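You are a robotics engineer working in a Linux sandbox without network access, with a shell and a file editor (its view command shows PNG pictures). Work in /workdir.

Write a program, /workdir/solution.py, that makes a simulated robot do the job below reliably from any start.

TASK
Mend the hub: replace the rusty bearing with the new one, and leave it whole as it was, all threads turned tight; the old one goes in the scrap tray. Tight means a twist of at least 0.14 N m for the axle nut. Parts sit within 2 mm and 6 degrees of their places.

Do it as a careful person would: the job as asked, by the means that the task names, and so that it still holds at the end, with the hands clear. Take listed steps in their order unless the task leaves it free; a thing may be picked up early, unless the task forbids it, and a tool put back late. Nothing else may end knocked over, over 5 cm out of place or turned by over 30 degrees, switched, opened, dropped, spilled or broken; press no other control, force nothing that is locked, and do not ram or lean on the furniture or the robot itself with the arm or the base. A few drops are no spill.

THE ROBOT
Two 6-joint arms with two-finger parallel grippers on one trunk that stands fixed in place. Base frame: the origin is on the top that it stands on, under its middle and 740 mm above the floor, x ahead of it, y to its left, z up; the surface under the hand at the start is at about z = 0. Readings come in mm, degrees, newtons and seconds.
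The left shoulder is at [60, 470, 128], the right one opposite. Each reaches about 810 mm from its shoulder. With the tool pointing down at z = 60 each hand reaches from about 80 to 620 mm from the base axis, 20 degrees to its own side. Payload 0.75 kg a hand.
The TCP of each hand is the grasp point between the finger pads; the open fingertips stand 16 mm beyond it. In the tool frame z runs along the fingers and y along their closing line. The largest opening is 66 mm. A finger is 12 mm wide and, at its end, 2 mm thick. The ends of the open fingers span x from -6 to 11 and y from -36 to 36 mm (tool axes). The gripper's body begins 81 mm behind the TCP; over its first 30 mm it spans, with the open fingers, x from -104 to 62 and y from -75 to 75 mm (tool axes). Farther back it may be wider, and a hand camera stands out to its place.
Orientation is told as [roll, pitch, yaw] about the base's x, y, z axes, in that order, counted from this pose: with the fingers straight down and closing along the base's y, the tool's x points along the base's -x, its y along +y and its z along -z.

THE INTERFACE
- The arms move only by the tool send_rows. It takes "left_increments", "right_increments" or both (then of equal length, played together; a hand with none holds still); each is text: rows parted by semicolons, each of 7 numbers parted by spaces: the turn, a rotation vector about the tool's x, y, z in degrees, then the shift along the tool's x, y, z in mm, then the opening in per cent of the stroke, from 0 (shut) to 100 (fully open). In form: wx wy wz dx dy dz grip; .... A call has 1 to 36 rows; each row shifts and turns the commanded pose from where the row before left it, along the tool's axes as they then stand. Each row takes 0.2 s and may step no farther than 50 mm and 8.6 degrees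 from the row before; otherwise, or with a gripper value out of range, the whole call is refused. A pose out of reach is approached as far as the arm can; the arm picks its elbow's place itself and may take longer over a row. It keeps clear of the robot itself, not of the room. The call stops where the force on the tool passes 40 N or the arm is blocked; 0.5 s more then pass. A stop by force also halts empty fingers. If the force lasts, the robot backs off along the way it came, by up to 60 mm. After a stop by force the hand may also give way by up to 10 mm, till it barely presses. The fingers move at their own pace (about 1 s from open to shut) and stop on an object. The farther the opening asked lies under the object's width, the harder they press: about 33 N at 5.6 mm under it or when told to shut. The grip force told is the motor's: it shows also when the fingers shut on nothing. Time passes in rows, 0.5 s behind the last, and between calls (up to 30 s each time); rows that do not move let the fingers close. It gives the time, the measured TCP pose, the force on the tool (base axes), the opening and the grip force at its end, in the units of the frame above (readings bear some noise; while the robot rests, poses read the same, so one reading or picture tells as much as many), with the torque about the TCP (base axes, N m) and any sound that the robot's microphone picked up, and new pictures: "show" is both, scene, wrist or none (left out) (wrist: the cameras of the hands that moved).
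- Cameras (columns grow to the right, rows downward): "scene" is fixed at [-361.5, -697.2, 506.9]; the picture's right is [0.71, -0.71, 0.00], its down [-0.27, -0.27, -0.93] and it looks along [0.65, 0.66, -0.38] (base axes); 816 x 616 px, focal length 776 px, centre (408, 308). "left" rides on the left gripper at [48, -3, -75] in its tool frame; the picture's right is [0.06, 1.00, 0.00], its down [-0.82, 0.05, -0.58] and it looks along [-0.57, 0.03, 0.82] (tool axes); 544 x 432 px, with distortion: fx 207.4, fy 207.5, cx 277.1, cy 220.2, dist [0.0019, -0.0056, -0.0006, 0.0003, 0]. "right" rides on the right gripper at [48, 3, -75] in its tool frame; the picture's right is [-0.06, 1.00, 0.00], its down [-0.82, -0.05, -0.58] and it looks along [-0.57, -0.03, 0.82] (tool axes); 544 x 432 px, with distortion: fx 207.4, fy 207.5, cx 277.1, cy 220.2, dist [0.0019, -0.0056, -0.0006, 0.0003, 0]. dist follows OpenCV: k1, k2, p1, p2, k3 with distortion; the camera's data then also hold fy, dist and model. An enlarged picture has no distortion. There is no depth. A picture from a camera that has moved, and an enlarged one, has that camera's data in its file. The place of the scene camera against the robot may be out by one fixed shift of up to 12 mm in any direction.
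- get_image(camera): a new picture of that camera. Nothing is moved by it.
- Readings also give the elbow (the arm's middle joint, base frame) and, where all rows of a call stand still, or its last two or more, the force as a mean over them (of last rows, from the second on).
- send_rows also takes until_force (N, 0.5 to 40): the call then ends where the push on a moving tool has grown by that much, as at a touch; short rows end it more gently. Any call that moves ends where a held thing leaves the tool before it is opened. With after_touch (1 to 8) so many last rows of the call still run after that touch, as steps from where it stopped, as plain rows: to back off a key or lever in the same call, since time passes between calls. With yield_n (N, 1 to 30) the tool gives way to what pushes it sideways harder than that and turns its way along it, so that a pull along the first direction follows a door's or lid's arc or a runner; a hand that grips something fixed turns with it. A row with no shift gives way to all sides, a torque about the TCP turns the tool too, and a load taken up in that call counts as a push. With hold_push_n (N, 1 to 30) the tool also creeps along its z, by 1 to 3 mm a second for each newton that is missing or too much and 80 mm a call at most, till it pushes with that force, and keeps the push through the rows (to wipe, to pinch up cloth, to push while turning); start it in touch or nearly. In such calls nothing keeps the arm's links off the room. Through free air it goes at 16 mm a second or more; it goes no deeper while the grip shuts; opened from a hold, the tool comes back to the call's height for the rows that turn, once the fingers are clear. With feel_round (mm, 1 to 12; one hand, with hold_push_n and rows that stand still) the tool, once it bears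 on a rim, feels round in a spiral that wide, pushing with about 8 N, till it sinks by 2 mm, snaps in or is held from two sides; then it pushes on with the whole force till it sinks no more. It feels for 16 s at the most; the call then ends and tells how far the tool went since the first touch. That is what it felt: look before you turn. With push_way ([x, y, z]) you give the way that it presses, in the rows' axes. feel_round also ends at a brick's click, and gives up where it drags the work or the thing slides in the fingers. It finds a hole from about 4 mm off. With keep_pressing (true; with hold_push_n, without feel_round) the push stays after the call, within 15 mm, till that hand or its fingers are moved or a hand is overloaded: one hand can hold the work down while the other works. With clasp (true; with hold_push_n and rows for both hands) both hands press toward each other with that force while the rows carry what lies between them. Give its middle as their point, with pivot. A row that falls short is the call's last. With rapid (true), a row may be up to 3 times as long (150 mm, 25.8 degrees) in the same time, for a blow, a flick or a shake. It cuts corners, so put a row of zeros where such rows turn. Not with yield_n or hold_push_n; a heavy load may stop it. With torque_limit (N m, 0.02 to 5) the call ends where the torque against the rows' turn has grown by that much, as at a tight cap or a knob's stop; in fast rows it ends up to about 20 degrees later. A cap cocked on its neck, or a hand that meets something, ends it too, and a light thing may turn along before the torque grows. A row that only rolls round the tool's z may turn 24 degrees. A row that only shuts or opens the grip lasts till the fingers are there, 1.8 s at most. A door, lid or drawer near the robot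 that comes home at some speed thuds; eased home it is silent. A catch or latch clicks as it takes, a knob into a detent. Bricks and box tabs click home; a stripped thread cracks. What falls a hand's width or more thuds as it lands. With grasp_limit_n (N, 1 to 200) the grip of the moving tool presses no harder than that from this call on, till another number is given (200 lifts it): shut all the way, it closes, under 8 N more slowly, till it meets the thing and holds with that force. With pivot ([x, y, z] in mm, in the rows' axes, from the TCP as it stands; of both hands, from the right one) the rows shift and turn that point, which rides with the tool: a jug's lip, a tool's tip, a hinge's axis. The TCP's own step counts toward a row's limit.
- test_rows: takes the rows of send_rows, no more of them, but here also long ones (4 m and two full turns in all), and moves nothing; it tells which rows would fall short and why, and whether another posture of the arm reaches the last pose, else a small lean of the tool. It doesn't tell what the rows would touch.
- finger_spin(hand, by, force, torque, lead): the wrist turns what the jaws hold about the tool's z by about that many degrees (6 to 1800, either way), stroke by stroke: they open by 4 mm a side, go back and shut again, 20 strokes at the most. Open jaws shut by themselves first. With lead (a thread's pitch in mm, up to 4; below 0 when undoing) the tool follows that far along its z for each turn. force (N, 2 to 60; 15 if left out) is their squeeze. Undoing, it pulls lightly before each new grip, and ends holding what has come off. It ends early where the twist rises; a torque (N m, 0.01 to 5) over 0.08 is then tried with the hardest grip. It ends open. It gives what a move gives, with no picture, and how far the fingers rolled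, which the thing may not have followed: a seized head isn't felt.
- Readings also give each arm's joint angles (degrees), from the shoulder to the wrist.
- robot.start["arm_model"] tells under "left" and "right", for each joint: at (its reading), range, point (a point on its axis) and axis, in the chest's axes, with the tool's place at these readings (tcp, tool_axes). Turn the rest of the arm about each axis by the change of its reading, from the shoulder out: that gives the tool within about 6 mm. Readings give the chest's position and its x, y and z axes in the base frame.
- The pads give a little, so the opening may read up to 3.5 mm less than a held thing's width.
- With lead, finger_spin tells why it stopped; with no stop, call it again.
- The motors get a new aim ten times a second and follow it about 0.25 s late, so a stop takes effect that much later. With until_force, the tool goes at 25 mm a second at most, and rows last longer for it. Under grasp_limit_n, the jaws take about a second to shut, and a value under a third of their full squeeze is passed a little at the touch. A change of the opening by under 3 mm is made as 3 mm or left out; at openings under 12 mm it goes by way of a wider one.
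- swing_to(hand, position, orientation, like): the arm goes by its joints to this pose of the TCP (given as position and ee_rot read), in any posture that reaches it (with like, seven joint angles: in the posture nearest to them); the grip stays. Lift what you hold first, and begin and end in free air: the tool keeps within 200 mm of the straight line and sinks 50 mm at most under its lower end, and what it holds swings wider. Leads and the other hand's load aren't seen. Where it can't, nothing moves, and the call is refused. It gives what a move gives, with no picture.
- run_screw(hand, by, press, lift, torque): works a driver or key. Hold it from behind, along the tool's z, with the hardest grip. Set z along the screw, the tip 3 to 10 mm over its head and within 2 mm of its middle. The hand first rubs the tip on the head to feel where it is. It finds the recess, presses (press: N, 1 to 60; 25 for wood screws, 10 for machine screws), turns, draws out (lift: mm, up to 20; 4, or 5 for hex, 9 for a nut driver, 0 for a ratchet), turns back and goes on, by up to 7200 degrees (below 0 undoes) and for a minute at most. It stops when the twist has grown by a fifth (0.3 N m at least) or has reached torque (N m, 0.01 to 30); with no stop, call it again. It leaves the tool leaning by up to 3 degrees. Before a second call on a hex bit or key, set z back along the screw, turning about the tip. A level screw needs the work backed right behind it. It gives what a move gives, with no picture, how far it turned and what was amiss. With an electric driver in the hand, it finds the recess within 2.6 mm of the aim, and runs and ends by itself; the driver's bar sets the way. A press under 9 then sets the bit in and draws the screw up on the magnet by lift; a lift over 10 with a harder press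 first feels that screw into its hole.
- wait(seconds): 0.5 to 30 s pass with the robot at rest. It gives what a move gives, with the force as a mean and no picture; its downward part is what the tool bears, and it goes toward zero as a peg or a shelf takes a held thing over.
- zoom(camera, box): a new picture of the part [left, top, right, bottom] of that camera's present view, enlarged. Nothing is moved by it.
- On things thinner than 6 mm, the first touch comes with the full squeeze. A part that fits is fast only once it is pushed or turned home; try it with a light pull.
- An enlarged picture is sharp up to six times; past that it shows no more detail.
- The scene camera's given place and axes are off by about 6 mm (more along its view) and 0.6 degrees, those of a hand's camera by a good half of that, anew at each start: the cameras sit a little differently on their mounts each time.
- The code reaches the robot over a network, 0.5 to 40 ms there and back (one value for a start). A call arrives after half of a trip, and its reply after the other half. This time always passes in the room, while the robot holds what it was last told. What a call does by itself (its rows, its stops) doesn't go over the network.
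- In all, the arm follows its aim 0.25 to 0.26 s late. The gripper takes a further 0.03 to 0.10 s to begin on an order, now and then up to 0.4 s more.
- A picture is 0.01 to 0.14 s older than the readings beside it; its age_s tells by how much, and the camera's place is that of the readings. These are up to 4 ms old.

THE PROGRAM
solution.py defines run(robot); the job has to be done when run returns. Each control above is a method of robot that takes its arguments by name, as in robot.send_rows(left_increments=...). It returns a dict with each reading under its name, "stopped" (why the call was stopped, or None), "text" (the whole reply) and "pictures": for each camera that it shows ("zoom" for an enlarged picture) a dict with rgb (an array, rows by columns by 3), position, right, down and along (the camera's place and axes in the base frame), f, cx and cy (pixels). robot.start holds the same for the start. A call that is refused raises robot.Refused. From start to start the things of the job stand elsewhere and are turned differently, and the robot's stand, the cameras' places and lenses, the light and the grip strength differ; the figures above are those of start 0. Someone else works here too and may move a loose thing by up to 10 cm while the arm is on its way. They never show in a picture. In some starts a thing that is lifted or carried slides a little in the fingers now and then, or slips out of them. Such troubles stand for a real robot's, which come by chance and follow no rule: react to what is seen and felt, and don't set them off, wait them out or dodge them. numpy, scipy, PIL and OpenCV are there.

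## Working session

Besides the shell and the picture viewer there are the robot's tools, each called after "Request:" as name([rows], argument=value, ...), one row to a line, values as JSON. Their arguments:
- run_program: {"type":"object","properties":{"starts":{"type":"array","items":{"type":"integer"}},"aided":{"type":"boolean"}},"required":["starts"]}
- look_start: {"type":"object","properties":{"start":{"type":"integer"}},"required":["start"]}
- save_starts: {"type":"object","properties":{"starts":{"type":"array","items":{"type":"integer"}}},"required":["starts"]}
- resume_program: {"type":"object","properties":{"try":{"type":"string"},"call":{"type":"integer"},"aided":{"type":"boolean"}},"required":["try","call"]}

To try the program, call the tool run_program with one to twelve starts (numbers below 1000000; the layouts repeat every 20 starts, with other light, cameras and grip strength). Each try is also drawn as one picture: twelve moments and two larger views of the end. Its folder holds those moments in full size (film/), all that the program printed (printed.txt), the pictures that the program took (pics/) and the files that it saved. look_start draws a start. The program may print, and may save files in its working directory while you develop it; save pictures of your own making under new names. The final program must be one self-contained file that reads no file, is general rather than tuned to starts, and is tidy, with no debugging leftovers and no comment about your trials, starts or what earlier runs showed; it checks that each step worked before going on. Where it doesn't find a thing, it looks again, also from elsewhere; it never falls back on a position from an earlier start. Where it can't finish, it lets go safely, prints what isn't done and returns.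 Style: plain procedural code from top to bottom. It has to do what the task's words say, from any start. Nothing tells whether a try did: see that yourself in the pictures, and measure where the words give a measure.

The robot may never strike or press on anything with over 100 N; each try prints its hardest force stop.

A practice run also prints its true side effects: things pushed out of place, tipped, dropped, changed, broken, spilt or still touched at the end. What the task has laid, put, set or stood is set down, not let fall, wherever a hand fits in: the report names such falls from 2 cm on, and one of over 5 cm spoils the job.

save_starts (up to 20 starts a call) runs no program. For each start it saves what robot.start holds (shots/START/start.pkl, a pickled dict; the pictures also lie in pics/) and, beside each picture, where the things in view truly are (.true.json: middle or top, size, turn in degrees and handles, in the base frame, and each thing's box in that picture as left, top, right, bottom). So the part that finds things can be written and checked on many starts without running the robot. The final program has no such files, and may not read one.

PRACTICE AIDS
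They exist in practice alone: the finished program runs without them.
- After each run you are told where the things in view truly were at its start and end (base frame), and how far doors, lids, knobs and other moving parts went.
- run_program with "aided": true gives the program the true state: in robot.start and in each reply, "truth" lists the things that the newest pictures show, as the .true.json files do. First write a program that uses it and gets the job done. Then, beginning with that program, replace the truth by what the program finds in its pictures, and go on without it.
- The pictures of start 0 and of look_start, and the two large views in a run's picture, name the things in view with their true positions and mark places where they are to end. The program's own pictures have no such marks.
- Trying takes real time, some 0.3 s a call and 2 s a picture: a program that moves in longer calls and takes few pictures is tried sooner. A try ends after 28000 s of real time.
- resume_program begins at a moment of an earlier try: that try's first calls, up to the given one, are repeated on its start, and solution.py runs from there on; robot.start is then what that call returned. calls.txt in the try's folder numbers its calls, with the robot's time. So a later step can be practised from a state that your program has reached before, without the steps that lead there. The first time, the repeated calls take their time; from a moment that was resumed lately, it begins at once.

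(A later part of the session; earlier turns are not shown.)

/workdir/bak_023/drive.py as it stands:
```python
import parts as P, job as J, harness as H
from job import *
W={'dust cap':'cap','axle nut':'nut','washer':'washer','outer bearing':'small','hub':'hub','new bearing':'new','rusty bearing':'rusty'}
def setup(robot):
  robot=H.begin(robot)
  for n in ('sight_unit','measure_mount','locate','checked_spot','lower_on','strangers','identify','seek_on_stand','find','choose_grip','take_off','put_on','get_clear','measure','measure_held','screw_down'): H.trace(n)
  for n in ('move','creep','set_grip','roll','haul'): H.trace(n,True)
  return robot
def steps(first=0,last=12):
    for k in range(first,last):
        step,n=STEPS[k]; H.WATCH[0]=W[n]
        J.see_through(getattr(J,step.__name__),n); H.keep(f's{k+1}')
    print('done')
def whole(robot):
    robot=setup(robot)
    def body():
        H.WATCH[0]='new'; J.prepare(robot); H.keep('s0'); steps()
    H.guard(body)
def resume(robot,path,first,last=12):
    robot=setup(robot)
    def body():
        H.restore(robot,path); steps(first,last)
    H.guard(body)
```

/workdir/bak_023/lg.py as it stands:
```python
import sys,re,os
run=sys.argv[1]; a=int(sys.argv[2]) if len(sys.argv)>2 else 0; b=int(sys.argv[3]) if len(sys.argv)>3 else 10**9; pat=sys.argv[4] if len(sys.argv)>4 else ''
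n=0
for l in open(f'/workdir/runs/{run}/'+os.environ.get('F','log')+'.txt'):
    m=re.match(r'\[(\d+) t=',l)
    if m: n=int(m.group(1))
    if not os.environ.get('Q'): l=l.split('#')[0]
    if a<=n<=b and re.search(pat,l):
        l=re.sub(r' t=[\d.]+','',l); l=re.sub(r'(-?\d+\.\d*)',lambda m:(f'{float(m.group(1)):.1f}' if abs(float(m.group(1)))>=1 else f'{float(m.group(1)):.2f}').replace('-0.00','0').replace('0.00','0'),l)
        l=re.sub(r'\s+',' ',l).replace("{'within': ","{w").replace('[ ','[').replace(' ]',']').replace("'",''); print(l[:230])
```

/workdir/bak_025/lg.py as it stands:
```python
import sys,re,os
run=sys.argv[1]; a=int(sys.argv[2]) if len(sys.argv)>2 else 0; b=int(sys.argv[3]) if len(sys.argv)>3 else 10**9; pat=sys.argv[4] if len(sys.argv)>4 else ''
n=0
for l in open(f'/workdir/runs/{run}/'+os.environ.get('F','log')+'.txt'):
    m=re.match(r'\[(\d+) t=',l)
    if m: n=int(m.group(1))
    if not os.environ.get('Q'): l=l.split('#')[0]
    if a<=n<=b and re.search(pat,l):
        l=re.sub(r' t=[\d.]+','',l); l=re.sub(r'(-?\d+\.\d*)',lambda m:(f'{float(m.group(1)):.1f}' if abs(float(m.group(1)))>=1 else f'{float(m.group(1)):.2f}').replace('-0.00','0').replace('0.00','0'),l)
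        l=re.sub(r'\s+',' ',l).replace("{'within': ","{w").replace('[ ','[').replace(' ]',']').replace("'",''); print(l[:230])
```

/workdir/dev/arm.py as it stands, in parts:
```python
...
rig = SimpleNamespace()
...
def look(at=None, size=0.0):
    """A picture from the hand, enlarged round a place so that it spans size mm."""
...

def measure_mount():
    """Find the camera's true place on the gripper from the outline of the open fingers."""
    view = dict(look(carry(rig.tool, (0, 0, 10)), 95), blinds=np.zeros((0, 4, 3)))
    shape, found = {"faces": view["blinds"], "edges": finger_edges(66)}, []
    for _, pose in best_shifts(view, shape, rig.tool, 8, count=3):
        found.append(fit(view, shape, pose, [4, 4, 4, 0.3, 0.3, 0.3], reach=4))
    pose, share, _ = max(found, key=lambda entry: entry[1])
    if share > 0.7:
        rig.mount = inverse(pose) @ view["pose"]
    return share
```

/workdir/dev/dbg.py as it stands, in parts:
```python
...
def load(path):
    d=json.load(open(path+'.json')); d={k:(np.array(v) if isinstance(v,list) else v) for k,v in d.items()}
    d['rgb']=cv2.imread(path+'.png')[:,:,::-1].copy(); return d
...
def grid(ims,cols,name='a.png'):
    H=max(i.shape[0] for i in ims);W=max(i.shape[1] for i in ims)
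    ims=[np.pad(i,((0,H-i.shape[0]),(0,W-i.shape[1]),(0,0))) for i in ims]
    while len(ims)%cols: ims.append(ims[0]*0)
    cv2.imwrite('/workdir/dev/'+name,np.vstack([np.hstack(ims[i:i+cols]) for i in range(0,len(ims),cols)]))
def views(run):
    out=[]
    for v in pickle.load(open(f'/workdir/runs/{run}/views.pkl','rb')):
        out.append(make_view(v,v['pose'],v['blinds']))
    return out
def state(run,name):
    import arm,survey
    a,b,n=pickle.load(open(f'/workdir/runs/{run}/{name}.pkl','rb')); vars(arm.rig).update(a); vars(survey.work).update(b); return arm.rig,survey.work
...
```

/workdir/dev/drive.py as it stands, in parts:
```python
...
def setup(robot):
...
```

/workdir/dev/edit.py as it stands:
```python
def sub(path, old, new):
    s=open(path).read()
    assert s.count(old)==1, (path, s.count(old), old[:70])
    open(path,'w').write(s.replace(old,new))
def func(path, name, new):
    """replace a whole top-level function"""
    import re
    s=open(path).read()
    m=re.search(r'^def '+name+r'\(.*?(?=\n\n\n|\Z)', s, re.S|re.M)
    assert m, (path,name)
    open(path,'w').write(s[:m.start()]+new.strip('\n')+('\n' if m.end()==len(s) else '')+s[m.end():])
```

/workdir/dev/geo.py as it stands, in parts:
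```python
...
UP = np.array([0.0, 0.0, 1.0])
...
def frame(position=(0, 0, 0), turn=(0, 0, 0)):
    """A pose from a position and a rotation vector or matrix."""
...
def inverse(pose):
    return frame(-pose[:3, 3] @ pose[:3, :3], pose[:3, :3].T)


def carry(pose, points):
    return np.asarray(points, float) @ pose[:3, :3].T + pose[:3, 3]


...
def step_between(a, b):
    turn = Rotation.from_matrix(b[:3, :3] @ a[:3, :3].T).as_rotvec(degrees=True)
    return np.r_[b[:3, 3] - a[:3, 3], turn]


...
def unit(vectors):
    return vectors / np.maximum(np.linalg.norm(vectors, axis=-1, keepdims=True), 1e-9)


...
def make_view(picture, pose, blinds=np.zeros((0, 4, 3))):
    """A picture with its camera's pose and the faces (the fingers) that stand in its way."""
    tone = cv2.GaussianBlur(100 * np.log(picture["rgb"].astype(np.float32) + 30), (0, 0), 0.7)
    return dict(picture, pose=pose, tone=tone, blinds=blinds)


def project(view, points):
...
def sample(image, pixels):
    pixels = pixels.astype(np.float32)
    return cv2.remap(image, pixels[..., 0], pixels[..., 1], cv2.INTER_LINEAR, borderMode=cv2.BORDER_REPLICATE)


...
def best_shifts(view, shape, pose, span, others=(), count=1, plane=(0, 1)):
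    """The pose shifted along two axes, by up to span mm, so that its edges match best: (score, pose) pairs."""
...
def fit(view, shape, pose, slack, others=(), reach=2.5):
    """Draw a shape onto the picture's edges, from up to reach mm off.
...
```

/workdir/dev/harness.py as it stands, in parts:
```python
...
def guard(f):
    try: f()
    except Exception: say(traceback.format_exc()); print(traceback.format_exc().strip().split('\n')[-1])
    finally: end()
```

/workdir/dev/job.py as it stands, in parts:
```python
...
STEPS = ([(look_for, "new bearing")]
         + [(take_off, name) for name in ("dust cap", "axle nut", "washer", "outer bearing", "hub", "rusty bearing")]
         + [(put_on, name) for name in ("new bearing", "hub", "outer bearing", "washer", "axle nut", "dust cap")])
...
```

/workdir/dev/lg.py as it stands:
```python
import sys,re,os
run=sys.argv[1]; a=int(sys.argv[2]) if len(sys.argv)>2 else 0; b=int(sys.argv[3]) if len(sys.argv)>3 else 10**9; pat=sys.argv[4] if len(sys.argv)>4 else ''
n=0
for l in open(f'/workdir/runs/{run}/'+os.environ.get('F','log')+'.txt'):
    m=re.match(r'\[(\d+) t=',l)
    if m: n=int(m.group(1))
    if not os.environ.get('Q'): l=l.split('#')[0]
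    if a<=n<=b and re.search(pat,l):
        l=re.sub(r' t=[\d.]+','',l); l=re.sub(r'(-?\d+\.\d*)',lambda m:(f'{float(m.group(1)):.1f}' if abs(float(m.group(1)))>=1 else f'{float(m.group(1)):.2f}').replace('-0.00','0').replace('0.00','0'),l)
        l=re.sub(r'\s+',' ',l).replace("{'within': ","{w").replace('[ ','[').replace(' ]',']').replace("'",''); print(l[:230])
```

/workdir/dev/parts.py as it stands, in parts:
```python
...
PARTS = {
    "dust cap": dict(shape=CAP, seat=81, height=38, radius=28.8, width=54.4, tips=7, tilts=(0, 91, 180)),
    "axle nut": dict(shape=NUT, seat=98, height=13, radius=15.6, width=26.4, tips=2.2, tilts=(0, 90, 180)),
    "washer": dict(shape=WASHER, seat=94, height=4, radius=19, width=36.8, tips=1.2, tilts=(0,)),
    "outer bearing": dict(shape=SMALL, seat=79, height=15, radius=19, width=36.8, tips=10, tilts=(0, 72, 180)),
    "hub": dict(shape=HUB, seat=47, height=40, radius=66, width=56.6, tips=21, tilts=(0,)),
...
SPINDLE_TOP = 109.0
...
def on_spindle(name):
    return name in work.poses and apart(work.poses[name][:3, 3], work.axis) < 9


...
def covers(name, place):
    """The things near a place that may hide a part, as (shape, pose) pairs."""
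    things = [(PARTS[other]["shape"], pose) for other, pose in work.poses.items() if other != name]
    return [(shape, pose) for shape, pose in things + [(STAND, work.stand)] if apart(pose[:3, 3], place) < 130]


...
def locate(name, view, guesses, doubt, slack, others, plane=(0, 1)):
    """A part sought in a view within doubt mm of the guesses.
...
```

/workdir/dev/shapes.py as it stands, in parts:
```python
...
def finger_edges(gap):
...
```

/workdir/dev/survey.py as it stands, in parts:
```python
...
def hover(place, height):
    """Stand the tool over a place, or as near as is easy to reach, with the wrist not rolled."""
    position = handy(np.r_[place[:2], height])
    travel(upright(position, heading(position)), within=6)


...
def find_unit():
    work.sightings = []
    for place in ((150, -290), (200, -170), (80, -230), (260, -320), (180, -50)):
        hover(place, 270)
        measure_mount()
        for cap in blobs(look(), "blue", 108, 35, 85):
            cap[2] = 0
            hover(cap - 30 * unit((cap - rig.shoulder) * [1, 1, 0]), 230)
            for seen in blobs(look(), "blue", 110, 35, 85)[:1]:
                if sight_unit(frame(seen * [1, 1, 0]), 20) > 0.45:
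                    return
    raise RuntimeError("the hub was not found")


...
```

View /workdir/dev/a.png

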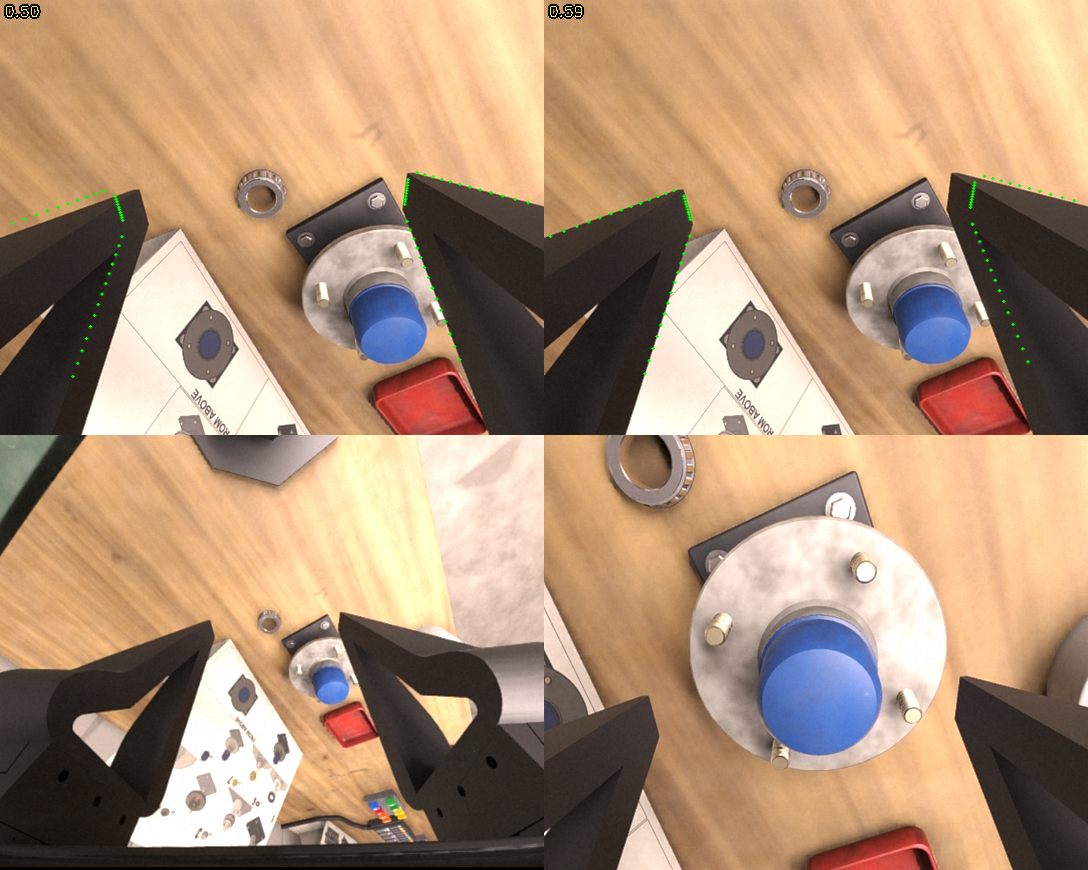

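```bash
cd /workdir/dev && python - <<'E'
from edit import *
func('arm.py','measure_mount','''
def measure_mount():
    """Find the camera's true place on the gripper from the outline of the open fingers; tells whether that worked."""
    view = dict(look(carry(rig.tool, (0, 0, 10)), 95), blinds=np.zeros((0, 4, 3)))
    shape, found = {"faces": view["blinds"], "edges": finger_edges(66)}, []
    for depth in range(-16, 17, 4):
        guess = frame(depth * view["pose"][:3, 2]) @ rig.tool
        for _, pose in best_shifts(view, shape, guess, 10, count=2):
            found.append(fit(view, shape, pose, [4, 4, 4, 0.3, 0.3, 0.3], reach=4))
    pose, share, _ = max(found, key=lambda entry: entry[1])
    if share > 0.8:
        rig.mount = inverse(pose) @ view["pose"]
    return share > 0.8
''')
sub('survey.py','''        measure_mount()
        for cap in''','''        if not measure_mount():
            continue
        for cap in''')
E
cat > v19.py <<'E'
from dbg import *
from job import *
import glob,arm,time
for run in sorted(glob.glob('/workdir/runs/029_*'))+sorted(glob.glob('/workdir/runs/025_*')):
    run=run.split('/')[-1]
    v=pickle.load(open(f'/workdir/runs/{run}/views.pkl','rb'))[0]; v=make_view(v,v['pose'],v['blinds']); state(run,'s0')
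    old=rig.mount; rig.tool=v['tool']; rig.mount=v['mount']; arm.look=lambda *a:v
    t=time.time(); ok=arm.measure_mount()
    print(run,ok,step_between(np.eye(4),inverse(v['mount'])@rig.mount),'vs old',step_between(old,rig.mount),round(time.time()-t,1))
E
python v19.py
```

```text
029_start246 True [ 2.55  0.35  6.29  0.07 -0.15 -0.05] vs old [ 0.   -0.02  0.04 -0.01 -0.01 -0.01] 0.3
029_start303 True [-3.69  1.79  2.38  0.03 -0.11 -0.45] vs old [-0.01 -0.03  0.04 -0.02 -0.   -0.  ] 0.2
029_start304 True [-1.89  1.02 -3.13  0.12 -0.07  0.07] vs old [ 0.01  0.    0.03 -0.   -0.01 -0.  ] 0.2
029_start305 True [  0.43   0.94 -11.33   0.21  -0.08   0.19] vs old [ 5.71  0.78 -9.8  -0.06  0.21  0.2 ] 0.2
029_start307 True [ 2.75  0.85 -1.63  0.14 -0.06  0.12] vs old [ 0.01 -0.01  0.02 -0.   -0.01 -0.  ] 0.2
029_start308 True [-0.33 -1.64 -4.97  0.13 -0.12 -0.1 ] vs old [ 0.   -0.    0.02 -0.   -0.   -0.  ] 0.2
029_start309 True [-2.27  2.73 -2.17  0.16 -0.05 -0.03] vs old [ 0.01 -0.01  0.02 -0.   -0.01 -0.  ] 0.2
029_start311 True [-0.66  3.24 -1.89  0.06 -0.11  0.07] vs old [ 0.01 -0.01  0.02 -0.   -0.01 -0.  ] 0.2
029_start312 True [-5.63 -1.63 -0.78  0.09 -0.01 -0.02] vs old [ 0.01  0.    0.03  0.   -0.01  0.  ] 0.2
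029_start314 True [-1.36 -0.68  2.73  0.12 -0.04  0.14] vs old [ 0.01 -0.    0.03  0.   -0.01 -0.  ] 0.2
029_start317 True [ 0.61  0.49 -3.53  0.11 -0.08  0.19] vs old [-0.   -0.01  0.01 -0.   -0.   -0.  ] 0.2
029_start318 True [-1.07 -3.22 -2.24  0.09 -0.07 -0.11] vs old [ 0.01 -0.01  0.03 -0.   -0.01 -0.  ] 0.2
025_start213 True [-0.14 -0.34 -3.79  0.13 -0.09  0.23] vs old [ 0.01 -0.01  0.02 -0.   -0.01 -0.  ] 0.2
025_start214 True [-1.41  1.1   3.7   0.09 -0.08  0.05] vs old [ 0.01 -0.    0.03 -0.   -0.01 -0.  ] 0.2
025_start215 True [ 2.67 -0.85 -0.75  0.11 -0.02 -0.13] vs old [ 0.01  0.01  0.03  0.   -0.01  0.01] 0.2
025_start216 True [ 0.19 -1.68 -3.72 -0.   -0.15  0.08] vs old [-0.   -0.02  0.01 -0.01  0.   -0.01] 0.2
025_start217 True [ 0.1   0.28  1.12 -0.02 -0.14  0.14] vs old [ 0.   -0.04  0.04 -0.01  0.   -0.02] 0.2
025_start218 True [ 1.18  3.64 -1.77  0.14 -0.06  0.33] vs old [ 0.01 -0.    0.02  0.   -0.01 -0.  ] 0.2
025_start219 True [ 0.08  2.16 -4.23  0.13 -0.12 -0.01] vs old [-0.    0.01 -0.    0.   -0.    0.  ] 0.3
025_start221 True [-1.33  3.6   4.76  0.1  -0.03 -0.2 ] vs old [ 0.02 -0.    0.06 -0.   -0.02  0.  ] 0.3
025_start222 True [ 0.15 -0.78 -0.93  0.07 -0.14  0.05] vs old [ 0.   -0.02  0.01 -0.01 -0.   -0.01] 0.3
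025_start223 True [-0.11  1.4  -7.19  0.03 -0.14  0.07] vs old [-0. -0.  0. -0.  0. -0.] 0.3
025_start229 True [ 4.9   1.34  1.54  0.1  -0.14 -0.  ] vs old [ 0.   -0.01  0.02 -0.01 -0.   -0.  ] 0.3
025_start231 True [-1.57 -2.9   1.85  0.07 -0.01  0.23] vs old [ 0.01 -0.01  0.04  0.   -0.01 -0.01] 0.3
```

```bash
cd /workdir/dev && python lg.py 029_start308 205 440 'PRINT|strangers|identify|measure|take_hold|set_grip|choose|TEXT|STOPPED|recognise|seek|lay_down|view' | cut -c1-170 | head -120
```

```text
[207] view 34 
[207] measure (washer, 3) -> True 
[214] set_grip (0) -> None | tool [175.8 -98.0 111.6 0.02 -0.08 -105.3] gap 35.8 F [-1.6, -2.1, -0.60] 
[214] take_hold (washer) -> None 
[225] STOPPED stopped in row 6 (right hand): the held thing left the tool; the commanded pose is now the measured one 
[225] PRINT washer: it slipped out of the fingers /thrus 112 -162 8 t162 y-152 
[228] set_grip (66) -> None | tool [106.4 -168.3 156.8 0.61 -2.1 -80.0] gap 65.8 F [-1.7, 0.60, -4.1] 
[230] view 35 
[230] recognise (washer, {}, [8], (0), 25) -> ([206.4 -133.2 63.7 0 0 0], 0.40, -0.22) 
[230] seek_on_stand (washer) -> True 
[232] view 36 
[232] choose_grip (washer) -> (74.6, 0, 66) 
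[236] view 37 
[236] measure (washer, 8) -> True 
[242] view 38 
[242] measure (washer, 3) -> True 
[244] set_grip (0) -> None | tool [174.9 -98.7 109.6 -0.06 0.11 -108.2] gap 36.1 F [0.10, -0.40, -0.70] 
[244] take_hold (washer) -> None 
[249] STOPPED stopped in row 1 (right hand): the held thing left the tool; the commanded pose is now the measured one 
[249] PRINT washer: it slipped out of the fingers /thrus 112 -162 8 t162 y-152 
[251] set_grip (27.4) -> None | tool [175.7 -97.3 118.6 -0.28 0.07 -108.1] gap 27.4 F [2.7, 7.6, -1.6] 
[253] set_grip (66) -> None | tool [176.0 -95.8 159.0 -0.72 -0.94 -108.2] gap 65.5 F [1.3, 4.9, -1.9] 
[255] view 39 
[255] recognise (washer, {}, [8], (0), 25) -> ([192.6 -89.3 63.7 0 0 0], 0.44, -0.02) 
[255] seek_on_stand (washer) -> True 
[257] view 40 
[257] choose_grip (washer) -> (74.6, 0, 66) 
[260] view 41 
[260] measure (washer, 8) -> True 
[266] view 42 
[266] measure (washer, 3) -> True 
[273] set_grip (0) -> None | tool [174.7 -98.2 111.0 -0.03 -0.28 -105.3] gap 36.1 F [-0.80, -2.2, 0.40] 
[273] take_hold (washer) -> None 
[285] view 43 
[285] measure_held (washer) -> None 
[293] lay_down (washer, [53.0 -228.2 25.1 -9.6 15.4 -59.4]) -> None 
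[294] set_grip (66) -> None | tool [56.3 -228.8 26.5 -9.8 15.6 -59.8] gap 65.8 F [0.20, 2.6, -3.5] 
[296] view 44 
[296] measure (washer, 10) -> False 
[296] PRINT washer: it does not stand where it was put /thrus 112 -162 8 t162 y-152 
[298] set_grip (66) -> None | tool [56.2 -228.2 46.6 0.07 -0.28 -59.6] gap 65.8 F [0.30, 3.4, -1.1] 
[300] set_grip (66) -> None | tool [55.0 -230.1 155.3 0.32 -0.51 -59.2] gap 65.8 F [-0.60, -0.20, -5.3] 
[302] view 45 
[302] strangers . -> ([58.9 -230.2 0], [105.5 -157.2 0]) 
[304] view 46 
[304] recognise (washer, {}, ([58.9 -230.2 0]), (0), 25) -> ([59.6 -231.4 0.67 0.01 0.01 4.4], 0.31, -1.4) 
[304] recognise (new bearing, {}, ([58.9 -230.2 0]), (0), 25) -> ([59.4 -233.7 0.52 0.08 0.01 4.0], 0.30, -2.0) 
[304] recognise (dust cap, {}, ([58.9 -230.2 0]), (0), 25) -> ([80.4 -211.0 0.32 0 0.01 0.84], 0.10, -5.3) 
[304] recognise (axle nut, {}, ([58.9 -230.2 0]), (0), 25) -> ([63.8 -234.1 0.05 0.08 -0.01 38.7], 0.27, -1.9) 
[304] identify (washer, [58.9 -230.2 0]) -> False 
[306] view 47 
[306] recognise (washer, {}, ([105.5 -157.2 0]), (0), 25) -> ([111.6 -159.9 0.28 -0.06 -0.05 0.04], 0.65, 1.9) 
[306] recognise (new bearing, {}, ([105.5 -157.2 0]), (0), 25) -> ([115.2 -161.3 0.25 0.02 -0.03 1.9], 0.20, -3.3) 
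[306] recognise (dust cap, {}, ([105.5 -157.2 0]), (0), 25) -> ([109.6 -149.6 0.38 0.07 0.07 -0.18], 0.16, -3.9) 
[306] recognise (axle nut, {}, ([105.5 -157.2 0]), (0), 25) -> ([118.8 -161.3 0.07 0.05 -0.03 26.9], 0.22, -2.4) 
[308] view 48 
[308] measure (washer, 6) {rise: 1.0} -> True 
[308] identify (washer, [105.5 -157.2 0]) -> True 
[310] view 49 
[312] view 50 
[313] choose_grip (washer) -> (225.0, 0, 66) 
[317] view 51 
[317] measure (washer, 8) -> True 
[320] PRINT washer: something is in the way of the fingers /thrus 112 -162 8 t162 y-152 
[322] set_grip (66) -> None | tool [111.1 -153.3 27.5 -0.26 -0.16 45.2] gap 65.8 F [0.70, 0.80, -1.1] 
[324] set_grip (66) -> None | tool [111.3 -153.5 155.2 -0.34 -0.21 45.1] gap 65.8 F [-0.20, 0.10, -3.6] 
[327] view 52 
[327] recognise (washer, {}, [8], (0), 25) -> ([196.8 -69.1 63.7 0 0 0], 0.53, 0.46) 
[327] seek_on_stand (washer) -> False 
[328] view 53 
[328] strangers . -> ([-53.4 -208.2 0], [5.4 -220.2 0], [57.6 -232.8 0], [105.8 -159.4 0]) 
[330] view 54 
[330] recognise (washer, {}, ([105.8 -159.4 0]), (0), 25) -> ([111.6 -159.9 0.24 -0.05 -0.05 0], 0.62, 1.6) 
[330] recognise (new bearing, {}, ([105.8 -159.4 0]), (0), 25) -> ([106.4 -159.5 -0.17 0.01 -0.04 0.28], 0.18, -3.5) 
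[330] recognise (dust cap, {}, ([105.8 -159.4 0]), (0), 25) -> ([110.4 -149.7 0.43 -0.08 0.01 1.8], 0.11, -4.6) 
[330] recognise (axle nut, {}, ([105.8 -159.4 0]), (0), 25) -> ([119.2 -161.5 0.17 0.02 -0.03 26.2], 0.21, -2.4) 
[332] view 55 
[332] measure (washer, 6) {rise: 1.0} -> False 
[332] identify (washer, [105.8 -159.4 0]) -> False 
[334] view 56 
[334] recognise (washer, {}, ([57.6 -232.8 0]), (0), 25) -> ([59.7 -231.0 0.45 0.02 0.02 2.8], 0.32, -1.2) 
[334] recognise (new bearing, {}, ([57.6 -232.8 0]), (0), 25) -> ([59.5 -233.7 0.57 0.11 -0.01 1.6], 0.30, -2.1) 
[334] recognise (dust cap, {}, ([57.6 -232.8 0]), (0), 25) -> ([80.9 -211.3 0.07 0.01 0 0.16], 0.08, -5.6) 
[334] recognise (axle nut, {}, ([57.6 -232.8 0]), (0), 25) -> ([65.3 -232.1 -0.14 -0.03 -0.01 1.0], 0.27, -1.9) 
[334] identify (washer, [57.6 -232.8 0]) -> False 
[336] view 57 
[336] recognise (washer, {}, ([5.4 -220.2 0]), (0), 25) -> ([-9.9 -194.3 0.04 0 0 0], 0.02, -4.0) 
[336] recognise (new bearing, {}, ([5.4 -220.2 0]), (0), 25) -> ([-4.3 -195.8 -0.05 0 0.01 0], 0.04, -5.4) 
[336] recognise (dust cap, {}, ([5.4 -220.2 0]), (0), 25) -> ([27.5 -195.2 0.11 0 0.01 0.65], 0.08, -5.7) 
[336] recognise (axle nut, {}, ([5.4 -220.2 0]), (0), 25) -> ([-19.6 -195.6 0.01 0 0 1.4], 0.06, -3.9) 
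[336] identify (washer, [5.4 -220.2 0]) -> False 
[338] view 58 
[338] strangers . -> ([57.3 -228.9 0], [106.2 -156.8 0]) 
[340] view 59 
[340] recognise (washer, {}, [8], (0), 25) -> ([228.7 -91.3 63.8 0 0 0], 0.27, -0.71) 
[340] seek_on_stand (washer) -> False 
[341] view 60 
[341] strangers . -> ([104.5 -159.3 0], [249.0 -87.7 0]) 
[343] view 61 
[343] recognise (washer, {}, ([249.0 -87.7 0]), (0), 25) -> ([238.8 -81.7 0.01 0 0 0], 0.21, -1.2) 
[343] recognise (new bearing, {}, ([249.0 -87.7 0]), (0), 25) -> ([248.9 -88.9 -0.03 0 0.01 -0.09], 0.02, -4.5) 
[343] recognise (dust cap, {}, ([249.0 -87.7 0]), (0), 25) -> ([230.5 -91.9 0.03 -0.01 0.02 0.31], 0.02, -4.1) 
[343] recognise (axle nut, {}, ([249.0 -87.7 0]), (0), 25) -> ([236.7 -77.4 0.02 0 0 -5.8], 0.13, -1.5) 
[343] identify (washer, [249.0 -87.7 0]) -> False 
[345] view 62 
[345] strangers . -> ([59.6 -233.2 0], [106.0 -160.0 0]) 
[347] view 63 
[347] recognise (washer, {}, [8], (0), 25) -> ([191.6 -90.7 63.6 0 0 0], 0.56, 0.45) 
[347] seek_on_stand (washer) -> False 
[348] view 64 
[348] strangers . -> ([105.6 -162.0 0]) 
[350] view 65 
[350] recognise (washer, {}, [8], (0), 25) -> ([191.1 -88.7 63.7 0 0 0], 0.27, -0.92) 
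[350] seek_on_stand (washer) -> False 
[351] view 66 
[351] strangers . -> ([252.2 -85.7 0]) 
[353] view 67 
[353] recognise (washer, {}, [8], (0), 25) -> ([188.9 -88.6 63.7 0 0 0], 0.12, -1.4) 
[353] seek_on_stand (washer) -> False 
[354] view 68 
```

```bash
cd /workdir/dev && cat >> drive.py <<'E'
def probing(robot):
    """after each step, extra views of the spindle"""
    robot=setup(robot); H.WATCH[0]='new'; old=J.see_through
    def st(step,n):
        old(step,n); k=STEPS.index((step,n))
        if k in (0,12): return
        foot=np.r_[work.axis,0]
        for tag,place,h,size in (('near',foot,CLEAR,150),('far',foot+(-20,-60,0),190,220)):
            J.hover(place,h); J.look(foot+70*UP,size); H.VIEWS[-1]['tag']=(k,tag)
    J.see_through=st
    H.guard(lambda: J.run(robot))
E
cat > ../solution.py <<'E'
import sys
sys.path.insert(0,'/workdir/dev')
import drive
def run(robot):
    drive.probing(robot)
E
python lg.py 029_start246 480 550 'PRINT|strangers|identify|measure|take_hold|set_grip|choose|TEXT|STOPPED|seek|lay_down|view|locate' | cut -c1-190 | head -40; python lg.py 029_start312 28 75 'PRINT|strangers|identify|measure|view' | cut -c1-150 | head -40
```

```text
[480] view 55 
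[480] locate (rusty bearing, {}, ([207.6 115.3 4.0 0 0 0]), 15, (3, 3, 1.5, 3.0, 3.0, 3), ()) -> ([206.6 115.8 5.2 0.50 -0.95 -0.20], 0.64, 2.6) 
[480] measure (rusty bearing, 15) {rise: 1.5} -> True 
[484] view 56 
[485] choose_grip (new bearing) -> (74.5, 0, 66) 
[488] view 57 
[488] locate (new bearing, {}, ([75.3 -326.9 -1.2 0.43 0.69 -0.54]), 8, (3, 3, 0.40, 0.80, 0.80, 3), (., ., .)) -> ([75.1 -326.6 -0.93 0.92 -0.03 -0.92], 0.74, 4.0) 
[488] measure (new bearing, 8) -> True 
[494] view 58 
[494] locate (new bearing, {}, ([75.1 -326.6 -0.93 0.92 -0.03 -0.92]), 3, (3, 3, 0.40, 0.80, 0.80, 3), (., ., .)) -> ([75.2 -326.7 -0.56 1.1 -0.56 -1.3], 0.70, 3.4) 
[494] measure (new bearing, 3) -> True 
[499] set_grip (0) -> None | tool [76.9 -322.7 17.1 3.3 11.6 -106.4] gap 44.2 F [-2.7, -2.3, 0.90] 
[499] take_hold (new bearing) -> None 
[501] view 59 
[501] locate (new bearing, {}, ([0.56 0.49 18.2 -12.3 1.4 -105.0]), 3, (2, 1, 1.5, 2, 3, 3), (), (0, 2)) -> ([2.3 0.65 21.0 -13.4 3.1 -106.0], 0.26, -2.6) 
[501] locate (new bearing, {}, ([0.56 0.49 18.2 -12.3 1.4 -105.0], [0.56 0.49 18.2 -21.8 1.4 -104.5], [0.56 0.49 18.2 -2.4 1.4 -105.1], [0.56 0.49 18.2 -30.7 1.4 -103.5], [0.56 0.49 18.2 7.6
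[501] measure_held (new bearing) RAISED it is not seen in the fingers /new b 77 -330 8 t0 y139 
[501] PRINT new bearing: it is not seen in the fingers /new b 77 -330 8 t0 y139 
[502] STOPPED stopped in row 1 (right hand): the held thing left the tool; the commanded pose is now the measured one 
[505] set_grip (66) -> None | tool [75.5 -324.3 153.9 3.6 12.3 -106.2] gap 66.1 F [0.70, 0.10, -3.5] 
[507] view 60 
[507] strangers . -> ([79.9 -328.0 0], [105.4 -368.9 0]) 
[509] view 61 
[509] locate (new bearing, {}, ([79.9 -328.0 0 0 0 0]), 25, (4, 4, 1, 0.40, 0.40, 6), (., ., .)) -> ([82.4 -327.5 -0.08 0.62 -0.27 -3.5], 0.66, 2.9) 
[509] locate (new bearing, {}, [36], 25, (4, 4, 1, 0.40, 0.40, 6), (., ., .)) -> ([95.3 -336.7 23.1 47.1 -27.4 -120.2], 0.31, -1.7) 
[509] locate (new bearing, {}, ([79.9 -328.0 15.0 0 0 0]), 25, (4, 4, 1, 0.40, 0.40, 6), (., ., .)) -> ([82.7 -327.9 15.3 0.24 -0.04 -0.09], 0.36, -1.2) 
[509] locate (dust cap, {}, ([79.9 -328.0 0 0 0 0]), 25, (4, 4, 1, 0.40, 0.40, 6), (., ., .)) -> ([77.1 -337.0 0.01 0 0.02 2.8], 0.10, -4.9) 
[509] locate (axle nut, {}, ([79.9 -328.0 0 0 0 0], [79.9 -328.0 0 0 0 20.0], [79.9 -328.0 0 0 0 40.0]), 25, (4, 4, 1, 0.40, 0.40, 6), (., .)) -> ([87.0 -322.4 0.57 -0.03 -0.01 -14.8], 0.29,
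[509] locate (washer, {}, ([79.9 -328.0 0 0 0 0]), 25, (4, 4, 1, 0.40, 0.40, 6), (., ., .)) -> ([83.8 -320.6 0.04 -0.01 0 0.07], 0.24, -2.1) 
[509] locate (outer bearing, {}, ([79.9 -328.0 0 0 0 0]), 25, (4, 4, 1, 0.40, 0.40, 6), (., .)) -> ([84.7 -325.1 0.26 0.09 0.06 0.59], 0.24, -2.3) 
[509] locate (hub, {}, ([79.9 -328.0 0 0 0 0]), 25, (4, 4, 1, 0.40, 0.40, 6), (., .)) -> ([84.1 -333.8 -0.05 -0.02 -0.05 -1.5], 0.09, -6.5) 
[511] view 62 
[511] locate (new bearing, {}, ([82.4 -327.5 -0.08 0.62 -0.27 -3.5]), 6, (3, 3, 1.0, 2.0, 2.0, 3), (., ., .)) -> ([83.0 -327.7 -0.95 0.76 0.28 -4.3], 0.74, 4.0) 
[511] measure (new bearing, 6) {rise: 1.0} -> True 
[511] identify (new bearing, [79.9 -328.0 0]) -> True 
[512] choose_grip (new bearing) -> (70.7, 0, 66) 
[515] view 63 
[515] locate (new bearing, {}, ([83.0 -327.7 -0.95 0.76 0.28 -4.3]), 8, (3, 3, 0.40, 0.80, 0.80, 3), (., ., .)) -> ([83.1 -327.3 -0.97 0.84 -0.22 -5.0], 0.75, 4.1) 
[515] measure (new bearing, 8) -> True 
[522] view 64 
[28] view 17 
[30] view 18 
[30] strangers . -> () 
[32] view 19 
[32] strangers . -> ([-58.1 -218.0 0]) 
[34] view 20 
[34] identify (new bearing, [-58.1 -218.0 0]) -> False 
[36] view 21 
[36] strangers . -> () 
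[38] view 22 
[38] strangers . -> ([-9.8 -346.6 0]) 
[40] view 23 
[40] identify (new bearing, [-9.8 -346.6 0]) -> False 
[42] view 24 
[42] strangers . -> () 
[44] view 25 
[44] strangers . -> () 
[46] view 26 
[46] strangers . -> () 
[48] view 27 
[48] strangers . -> ([-8.2 -348.1 0]) 
[50] view 28 
[50] strangers . -> () 
[53] view 29 
[53] strangers . -> () 
[53] PRINT new bearing: it cannot be found /new b -8 -349 8 t0 y-22 
[59] view 30 
[59] strangers . -> () 
[61] view 31 
[61] strangers . -> ([1.1 -334.7 0]) 
[63] view 32 
[65] view 33 
[65] measure (new bearing, 6) {rise: 1.0} -> True 
[65] identify (new bearing, [1.1 -334.7 0]) -> True 
[68] view 34 
[70] view 35 
[70] measure (dust cap, 8) -> True 
```

Request:
run_program(starts=[305,321,322,330,333,336], aided=true)

```text
start 305: the program ran to its end; ended at 1075 s after 915 calls; force stops 0; side effects: none; picture: runs/030_start305/film.png
truly, at the start (base frame, mm): new bearing middle [222.0, -214.0, 8.0], turned -7.0 degrees; trailer hub middle [175.0, -100.0, 67.0], turned -90.0 degrees; dust cap middle [175.0, -100.0, 100.0], turned -90.0 degrees; scrap tray top [205.0, 130.0, 4.0], turned -90.0 degrees; leaflet middle [434.0, -36.0, 133.0], turned -100.0 degrees; scrap tray middle [205.0, 130.0, 14.0], turned -90.0 degrees; pushrod middle [280.0, -640.0, 42.0], turned -90.0 degrees; pushrod middle [280.0, -680.0, 42.0], turned -90.0 degrees; pushrod middle [280.0, -720.0, 42.0], turned -90.0 degrees; rocker arm middle [166.0, -670.0, 8.0], turned -90.0 degrees; pushrod holder middle [280.0, -740.0, 16.0], turned -90.0 degrees; pushrod middle [280.0, -760.0, 42.0], turned -90.0 degrees
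truly, at the end (base frame, mm): new bearing middle [175.0, -100.0, 50.0], turned -1.0 degrees; trailer hub middle [175.0, -100.0, 67.0], turned -90.0 degrees; dust cap middle [175.0, -100.0, 100.0], turned -91.0 degrees; rusty bearing middle [204.0, 113.0, 12.0], turned -88.0 degrees; scrap tray top [205.0, 130.0, 4.0], turned -90.0 degrees; leaflet middle [434.0, -36.0, 133.0], turned -100.0 degrees; scrap tray middle [205.0, 130.0, 14.0], turned -90.0 degrees; fuse holder middle [270.0, 645.0, 10.0], turned -90.0 degrees
[397] rusty bearing: it slipped out of the fingers /rusty 175 -100 50 t0 y-97
[451] rusty bearing: it slipped out of the fingers /rusty 175 -100 50 t0 y-77
[915] The hub is mended. /dust  175 -100 100 t0 y-91

start 321: the program ran to its end; ended at 958 s after 819 calls; force stops 0; side effects: none; picture: runs/030_start321/film.png
truly, at the start (base frame, mm): new bearing middle [13.0, -137.0, 8.0], turned -58.0 degrees; trailer hub middle [125.0, -100.0, 67.0], turned -90.0 degrees; dust cap middle [125.0, -100.0, 100.0], turned -90.0 degrees; scrap tray top [155.0, 130.0, 4.0], turned -90.0 degrees; fuse holder middle [220.0, 645.0, 10.0], turned -90.0 degrees; pushrod middle [230.0, -640.0, 42.0], turned -90.0 degrees; leaflet middle [490.0, -62.0, 133.0], turned -87.0 degrees; pushrod middle [230.0, -680.0, 42.0], turned -90.0 degrees
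truly, at the end (base frame, mm): trailer hub middle [125.0, -99.0, 67.0], turned -91.0 degrees; dust cap middle [125.0, -99.0, 100.0], turned -79.0 degrees; rusty bearing middle [157.0, 110.0, 12.0], turned -85.0 degrees; scrap tray top [155.0, 130.0, 4.0], turned -90.0 degrees; scrap tray middle [155.0, 130.0, 14.0], turned -90.0 degrees; fuse holder middle [220.0, 645.0, 10.0], turned -90.0 degrees; leaflet middle [490.0, -62.0, 133.0], turned -87.0 degrees
[819] The hub is mended. /dust  125 -99 100 t0 y-79

start 322: the program ran to its end; ended at 1015 s after 885 calls; force stops 0; side effects: none; picture: runs/030_start322/film.png
truly, at the start (base frame, mm): new bearing middle [140.0, -231.0, 8.0], turned -54.0 degrees; trailer hub middle [175.0, -100.0, 67.0], turned -90.0 degrees; dust cap middle [175.0, -100.0, 100.0], turned -90.0 degrees; scrap tray top [205.0, 130.0, 4.0], turned -90.0 degrees; fuse holder middle [270.0, 645.0, 10.0], turned -90.0 degrees; leaflet middle [473.0, -102.0, 133.0], turned -96.0 degrees; pushrod middle [280.0, -640.0, 42.0], turned -90.0 degrees
truly, at the end (base frame, mm): trailer hub middle [175.0, -99.0, 67.0], turned -90.0 degrees; dust cap middle [175.0, -99.0, 100.0], turned 170.0 degrees; rusty bearing middle [205.0, 112.0, 12.0], turned -89.0 degrees; scrap tray top [205.0, 130.0, 4.0], turned -90.0 degrees; scrap tray middle [205.0, 130.0, 14.0], turned -90.0 degrees; leaflet middle [473.0, -102.0, 133.0], turned -96.0 degrees; fuse holder middle [270.0, 645.0, 10.0], turned -90.0 degrees
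[885] The hub is mended. /dust  175 -99 100 t0 y170

start 330: the program ran to its end; ended at 967 s after 845 calls; force stops 0; side effects: none; picture: runs/030_start330/film.png
truly, at the start (base frame, mm): new bearing middle [186.0, -289.0, 8.0], turned -83.0 degrees; trailer hub middle [175.0, -100.0, 67.0], turned -90.0 degrees; dust cap middle [175.0, -100.0, 100.0], turned -90.0 degrees; pushrod middle [280.0, -640.0, 42.0], turned -90.0 degrees; fuse holder middle [270.0, 645.0, 10.0], turned -90.0 degrees; leaflet middle [515.0, -175.0, 133.0], turned -70.0 degrees; pushrod middle [280.0, -680.0, 42.0], turned -90.0 degrees; pushrod middle [280.0, -720.0, 42.0], turned -90.0 degrees; pushrod holder middle [280.0, -740.0, 16.0], turned -90.0 degrees; pushrod middle [280.0, -760.0, 42.0], turned -90.0 degrees
truly, at the end (base frame, mm): trailer hub middle [175.0, -98.0, 67.0], turned -90.0 degrees; dust cap middle [175.0, -98.0, 100.0], turned -140.0 degrees; rusty bearing middle [204.0, 111.0, 12.0], turned -84.0 degrees; scrap tray top [205.0, 133.0, 4.0], turned -90.0 degrees; scrap tray middle [205.0, 133.0, 14.0], turned -90.0 degrees; fuse holder middle [270.0, 645.0, 10.0], turned -90.0 degrees; leaflet middle [515.0, -175.0, 133.0], turned -70.0 degrees
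[845] The hub is mended. /dust  175 -98 100 t0 y-140

start 333: the program ran to its end; ended at 986 s after 833 calls; force stops 0; side effects: none; picture: runs/030_start333/film.png
truly, at the start (base frame, mm): new bearing middle [204.0, -242.0, 8.0], turned 25.0 degrees; trailer hub middle [175.0, -100.0, 67.0], turned -90.0 degrees; dust cap middle [175.0, -100.0, 100.0], turned -90.0 degrees; scrap tray top [205.0, 130.0, 4.0], turned -90.0 degrees; fuse holder middle [270.0, 645.0, 10.0], turned -90.0 degrees; leaflet middle [428.0, -9.0, 133.0], turned -81.0 degrees; pushrod middle [280.0, -640.0, 42.0], turned -90.0 degrees
truly, at the end (base frame, mm): trailer hub middle [175.0, -99.0, 67.0], turned -90.0 degrees; dust cap middle [175.0, -99.0, 100.0], turned -110.0 degrees; rusty bearing middle [205.0, 111.0, 12.0], turned -89.0 degrees; scrap tray top [205.0, 130.0, 4.0], turned -90.0 degrees; leaflet middle [428.0, -9.0, 133.0], turned -81.0 degrees; scrap tray middle [205.0, 130.0, 14.0], turned -90.0 degrees; fuse holder middle [270.0, 645.0, 10.0], turned -90.0 degrees
[833] The hub is mended. /dust  175 -99 100 t0 y-110

start 336: the program ran to its end; ended at 991 s after 857 calls; force stops 0; side effects: none; picture: runs/030_start336/film.png
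truly, at the start (base frame, mm): new bearing middle [148.0, -237.0, 8.0], turned -134.0 degrees; trailer hub middle [175.0, -100.0, 67.0], turned -90.0 degrees; dust cap middle [175.0, -100.0, 100.0], turned -90.0 degrees; scrap tray top [205.0, 130.0, 4.0], turned -90.0 degrees; fuse holder middle [270.0, 645.0, 10.0], turned -90.0 degrees; leaflet middle [557.0, -70.0, 133.0], turned -84.0 degrees; pushrod middle [280.0, -640.0, 42.0], turned -90.0 degrees
truly, at the end (base frame, mm): trailer hub middle [175.0, -99.0, 67.0], turned -90.0 degrees; dust cap middle [175.0, -99.0, 100.0], turned 45.0 degrees; rusty bearing middle [205.0, 116.0, 12.0], turned -91.0 degrees; scrap tray top [205.0, 130.0, 4.0], turned -90.0 degrees; scrap tray middle [205.0, 130.0, 14.0], turned -90.0 degrees; fuse holder middle [270.0, 645.0, 10.0], turned -90.0 degrees; leaflet middle [557.0, -70.0, 133.0], turned -84.0 degrees
[576] outer bearing: it is not where it was /small 205 -296 8 t0 y-56
[857] The hub is mended. /dust  175 -99 100 t0 y45
```

```bash
cd /workdir/dev && cat > v20.py <<'E'
from dbg import *
from job import *
import glob,collections
order=["rusty bearing","hub","outer bearing","washer","axle nut","dust cap"]
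R=collections.defaultdict(list); ims=[]
def bright(view,name,pose):
    f=PARTS[name]['shape']['faces']; n=unit(np.cross(f[:,2]-f[:,0],f[:,3]-f[:,1])); m=f.mean(1); m=m[(n[:,2]>.9)&(m[:,2]>PARTS[name]['height']-2)]
    return np.median(sample(view['rgb'],project(view,carry(pose,m))[None])[0].mean(1))/np.percentile(view['rgb'].mean(2),70)
for run in sorted(glob.glob('/workdir/runs/030_*')):
    run=run.split('/')[-1]
    for v in views(run):
        if 'tag' not in v: continue
        k,tag=v['tag']; state(run,f's{k}'); poses=dict(work.poses)
        top=[n for n in order[::-1]+['new bearing'] if on_spindle(n)]
        nxt=STEPS[k][1] if k<=6 else STEPS[k+1][1]
        for name,truth in [(nxt,False)]+[(n,True) for n in top[:1]]:
            if name in('dust cap','hub'): continue
            work.poses={n:p for n,p in poses.items() if n!=name}
            foot=np.r_[work.axis,0]
            g=[frame(foot+h*UP,work.stand[:3,:3]) for h in np.arange(PARTS[name]['seat'],SPINDLE_TOP+3,3.2)]
            p,s,m=locate(name,v,g,2,[1,1,1.5,3,3,3],covers(name,foot))
            R[(name.replace('rusty ','').replace('new ',''),tag,truth)].append(f'{s:.2f}/{m:.1f}/z{p[2,3]:.0f}/b{bright(v,name,p):.2f}')
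        if run.endswith('330') and tag=='near' and k<=6: ims.append(cv2.resize(v['rgb'][:,:,::-1],None,fx=.8,fy=.8))
for k in sorted(R): print(k,' '.join(R[k]))
grid(ims,3)
E
python v20.py
```

```text
('axle nut', 'far', False) 0.25/-2.0/z111/b0.92 0.28/-1.7/z111/b0.93 0.23/-2.2/z111/b0.98 0.22/-2.3/z98/b0.61 0.21/-2.4/z111/b0.91 0.26/-1.8/z97/b0.26 0.28/-1.7/z110/b0.96 0.21/-2.4/z110/b0.95 0.22/-2.2/z97/b0.23 0.24/-2.1/z111/b0.85 0.31/-1.4/z111/b0.96 0.18/-2.5/z97/b0.26
('axle nut', 'far', True) 1.00/5.4/z99/b0.63 0.98/5.0/z99/b0.62 0.92/4.6/z99/b0.67 0.96/4.8/z100/b0.65 0.92/4.6/z100/b0.63 0.92/4.5/z98/b0.62 0.95/4.9/z99/b0.62 0.99/5.1/z99/b0.61 1.00/5.4/z98/b0.61 1.00/5.2/z99/b0.61 0.97/5.1/z99/b0.65 0.89/4.3/z98/b0.64
('axle nut', 'near', False) 0.19/-2.5/z98/b0.21 0.23/-2.1/z103/b0.26 0.26/-1.8/z98/b0.22 0.26/-1.9/z98/b0.23 0.19/-2.5/z97/b0.22 0.24/-2.0/z101/b0.22 0.23/-2.2/z97/b0.20 0.23/-1.9/z98/b0.20 0.22/-2.2/z100/b0.23 0.22/-2.2/z98/b0.22 0.21/-2.3/z101/b0.21 0.21/-2.3/z97/b0.20
('axle nut', 'near', True) 0.93/4.6/z99/b0.56 0.92/4.5/z99/b0.55 0.97/5.1/z100/b0.60 0.96/4.8/z100/b0.61 0.97/4.9/z99/b0.53 0.93/4.6/z99/b0.53 0.99/5.1/z100/b0.52 0.98/5.0/z100/b0.54 0.98/5.0/z99/b0.56 0.96/4.8/z99/b0.56 0.97/4.9/z100/b0.55 0.97/4.9/z100/b0.55
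('bearing', 'far', False) 0.33/-1.4/z48/b0.54 0.33/-1.2/z42/b0.56 0.32/-1.4/z42/b0.57 0.31/-1.4/z42/b0.55 0.38/-0.8/z45/b0.50 0.34/-1.1/z42/b0.55
('bearing', 'far', True) 0.67/2.4/z44/b0.67 0.72/3.0/z42/b0.67 0.67/2.4/z43/b0.68 0.71/2.8/z42/b0.73 0.60/1.7/z43/b0.69 0.70/2.8/z43/b0.74 0.68/2.5/z43/b0.66 0.76/3.3/z42/b0.71 0.75/3.4/z45/b0.62 0.75/3.0/z42/b0.63 0.69/2.6/z43/b0.69 0.75/3.3/z42/b0.73
('bearing', 'near', False) 0.28/-1.8/z44/b0.71 0.37/-0.9/z42/b0.93 0.29/-1.8/z42/b0.96 0.35/-1.2/z44/b0.94 0.35/-1.1/z42/b1.04 0.34/-1.2/z44/b0.93
('bearing', 'near', True) 0.71/2.9/z44/b0.75 0.86/4.4/z42/b0.81 0.74/3.1/z43/b0.73 0.87/4.7/z43/b0.80 0.62/1.9/z43/b0.74 0.79/3.8/z43/b0.86 0.69/2.7/z46/b0.75 0.84/4.4/z43/b0.79 0.71/2.9/z44/b0.72 0.86/4.5/z42/b0.82 0.70/2.8/z43/b0.74 0.87/4.7/z43/b0.77
('outer bearing', 'far', False) 0.43/-0.2/z79/b0.61 0.58/1.3/z82/b0.63 0.42/-0.3/z81/b0.61 0.56/1.1/z82/b0.59 0.36/-0.9/z79/b0.63 0.51/0.6/z82/b0.63 0.38/-0.7/z82/b0.62 0.42/-0.3/z82/b0.61 0.47/0.2/z82/b0.59 0.58/1.3/z82/b0.59 0.38/-0.7/z82/b0.66 0.42/-0.3/z79/b0.64
('outer bearing', 'far', True) 0.70/2.4/z79/b0.62 0.72/2.6/z79/b0.61 0.75/2.9/z79/b0.64 0.68/2.3/z79/b0.64 0.58/1.3/z82/b0.63 0.64/1.7/z78/b0.61 0.69/2.3/z81/b0.58 0.71/2.5/z79/b0.60 0.70/2.4/z79/b0.58 0.68/2.2/z82/b0.58 0.76/3.0/z79/b0.66 0.73/2.7/z79/b0.64
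('outer bearing', 'near', False) 0.43/-0.2/z82/b0.58 0.53/0.7/z78/b0.54 0.48/0.2/z79/b0.52 0.52/0.6/z84/b0.53 0.51/0.6/z79/b0.53 0.46/0.1/z78/b0.54 0.49/0.3/z79/b0.52 0.42/-0.2/z79/b0.51 0.45/0.0/z79/b0.55 0.43/-0.2/z82/b0.60 0.44/-0.1/z79/b0.53 0.49/0.4/z79/b0.53
('outer bearing', 'near', True) 0.76/3.0/z80/b0.49 0.76/3.0/z78/b0.51 0.78/3.0/z80/b0.51 0.67/2.0/z84/b0.51 0.79/3.3/z79/b0.49 0.61/1.4/z81/b0.48 0.70/2.3/z81/b0.50 0.72/2.4/z80/b0.50 0.70/2.3/z79/b0.49 0.78/3.0/z79/b0.50 0.78/3.0/z80/b0.49 0.79/3.1/z79/b0.50
('washer', 'far', False) 0.59/1.2/z93/b0.62 0.61/1.4/z94/b0.59 0.65/1.7/z94/b0.63 0.64/1.6/z94/b0.64 0.58/1.1/z93/b0.63 0.51/0.5/z93/b0.63 0.59/1.2/z92/b0.57 0.69/2.0/z93/b0.58 0.64/1.6/z93/b0.58 0.65/1.6/z93/b0.58 0.62/1.5/z96/b0.65 0.62/1.5/z93/b0.63
('washer', 'far', True) 0.78/2.5/z93/b0.27 0.86/3.1/z93/b0.26 0.89/3.2/z94/b0.28 0.76/2.7/z96/b0.28 0.85/3.2/z94/b0.27 0.95/3.9/z94/b0.28 0.87/3.1/z93/b0.26 0.91/3.4/z94/b0.25 0.82/2.9/z93/b0.25 0.82/3.2/z96/b0.25 0.78/2.9/z96/b0.28 0.85/3.2/z94/b0.28
('washer', 'near', False) 0.60/1.3/z96/b0.49 0.60/1.3/z94/b0.49 0.66/1.8/z96/b0.50 0.70/2.1/z94/b0.50 0.53/0.7/z95/b0.49 0.61/1.4/z94/b0.48 0.67/1.9/z94/b0.50 0.64/1.7/z98/b0.52 0.65/1.7/z93/b0.49 0.65/1.7/z94/b0.49 0.64/1.6/z94/b0.49 0.64/1.7/z94/b0.49
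('washer', 'near', True) 0.85/3.5/z96/b0.25 0.76/2.7/z94/b0.25 0.84/3.3/z96/b0.26 0.83/3.1/z96/b0.26 0.95/3.8/z95/b0.26 0.93/3.5/z94/b0.26 0.89/3.7/z96/b0.23 0.77/2.8/z94/b0.24 0.89/3.8/z95/b0.25 0.97/4.5/z94/b0.26 0.92/4.0/z96/b0.26 0.81/3.1/z96/b0.26
```

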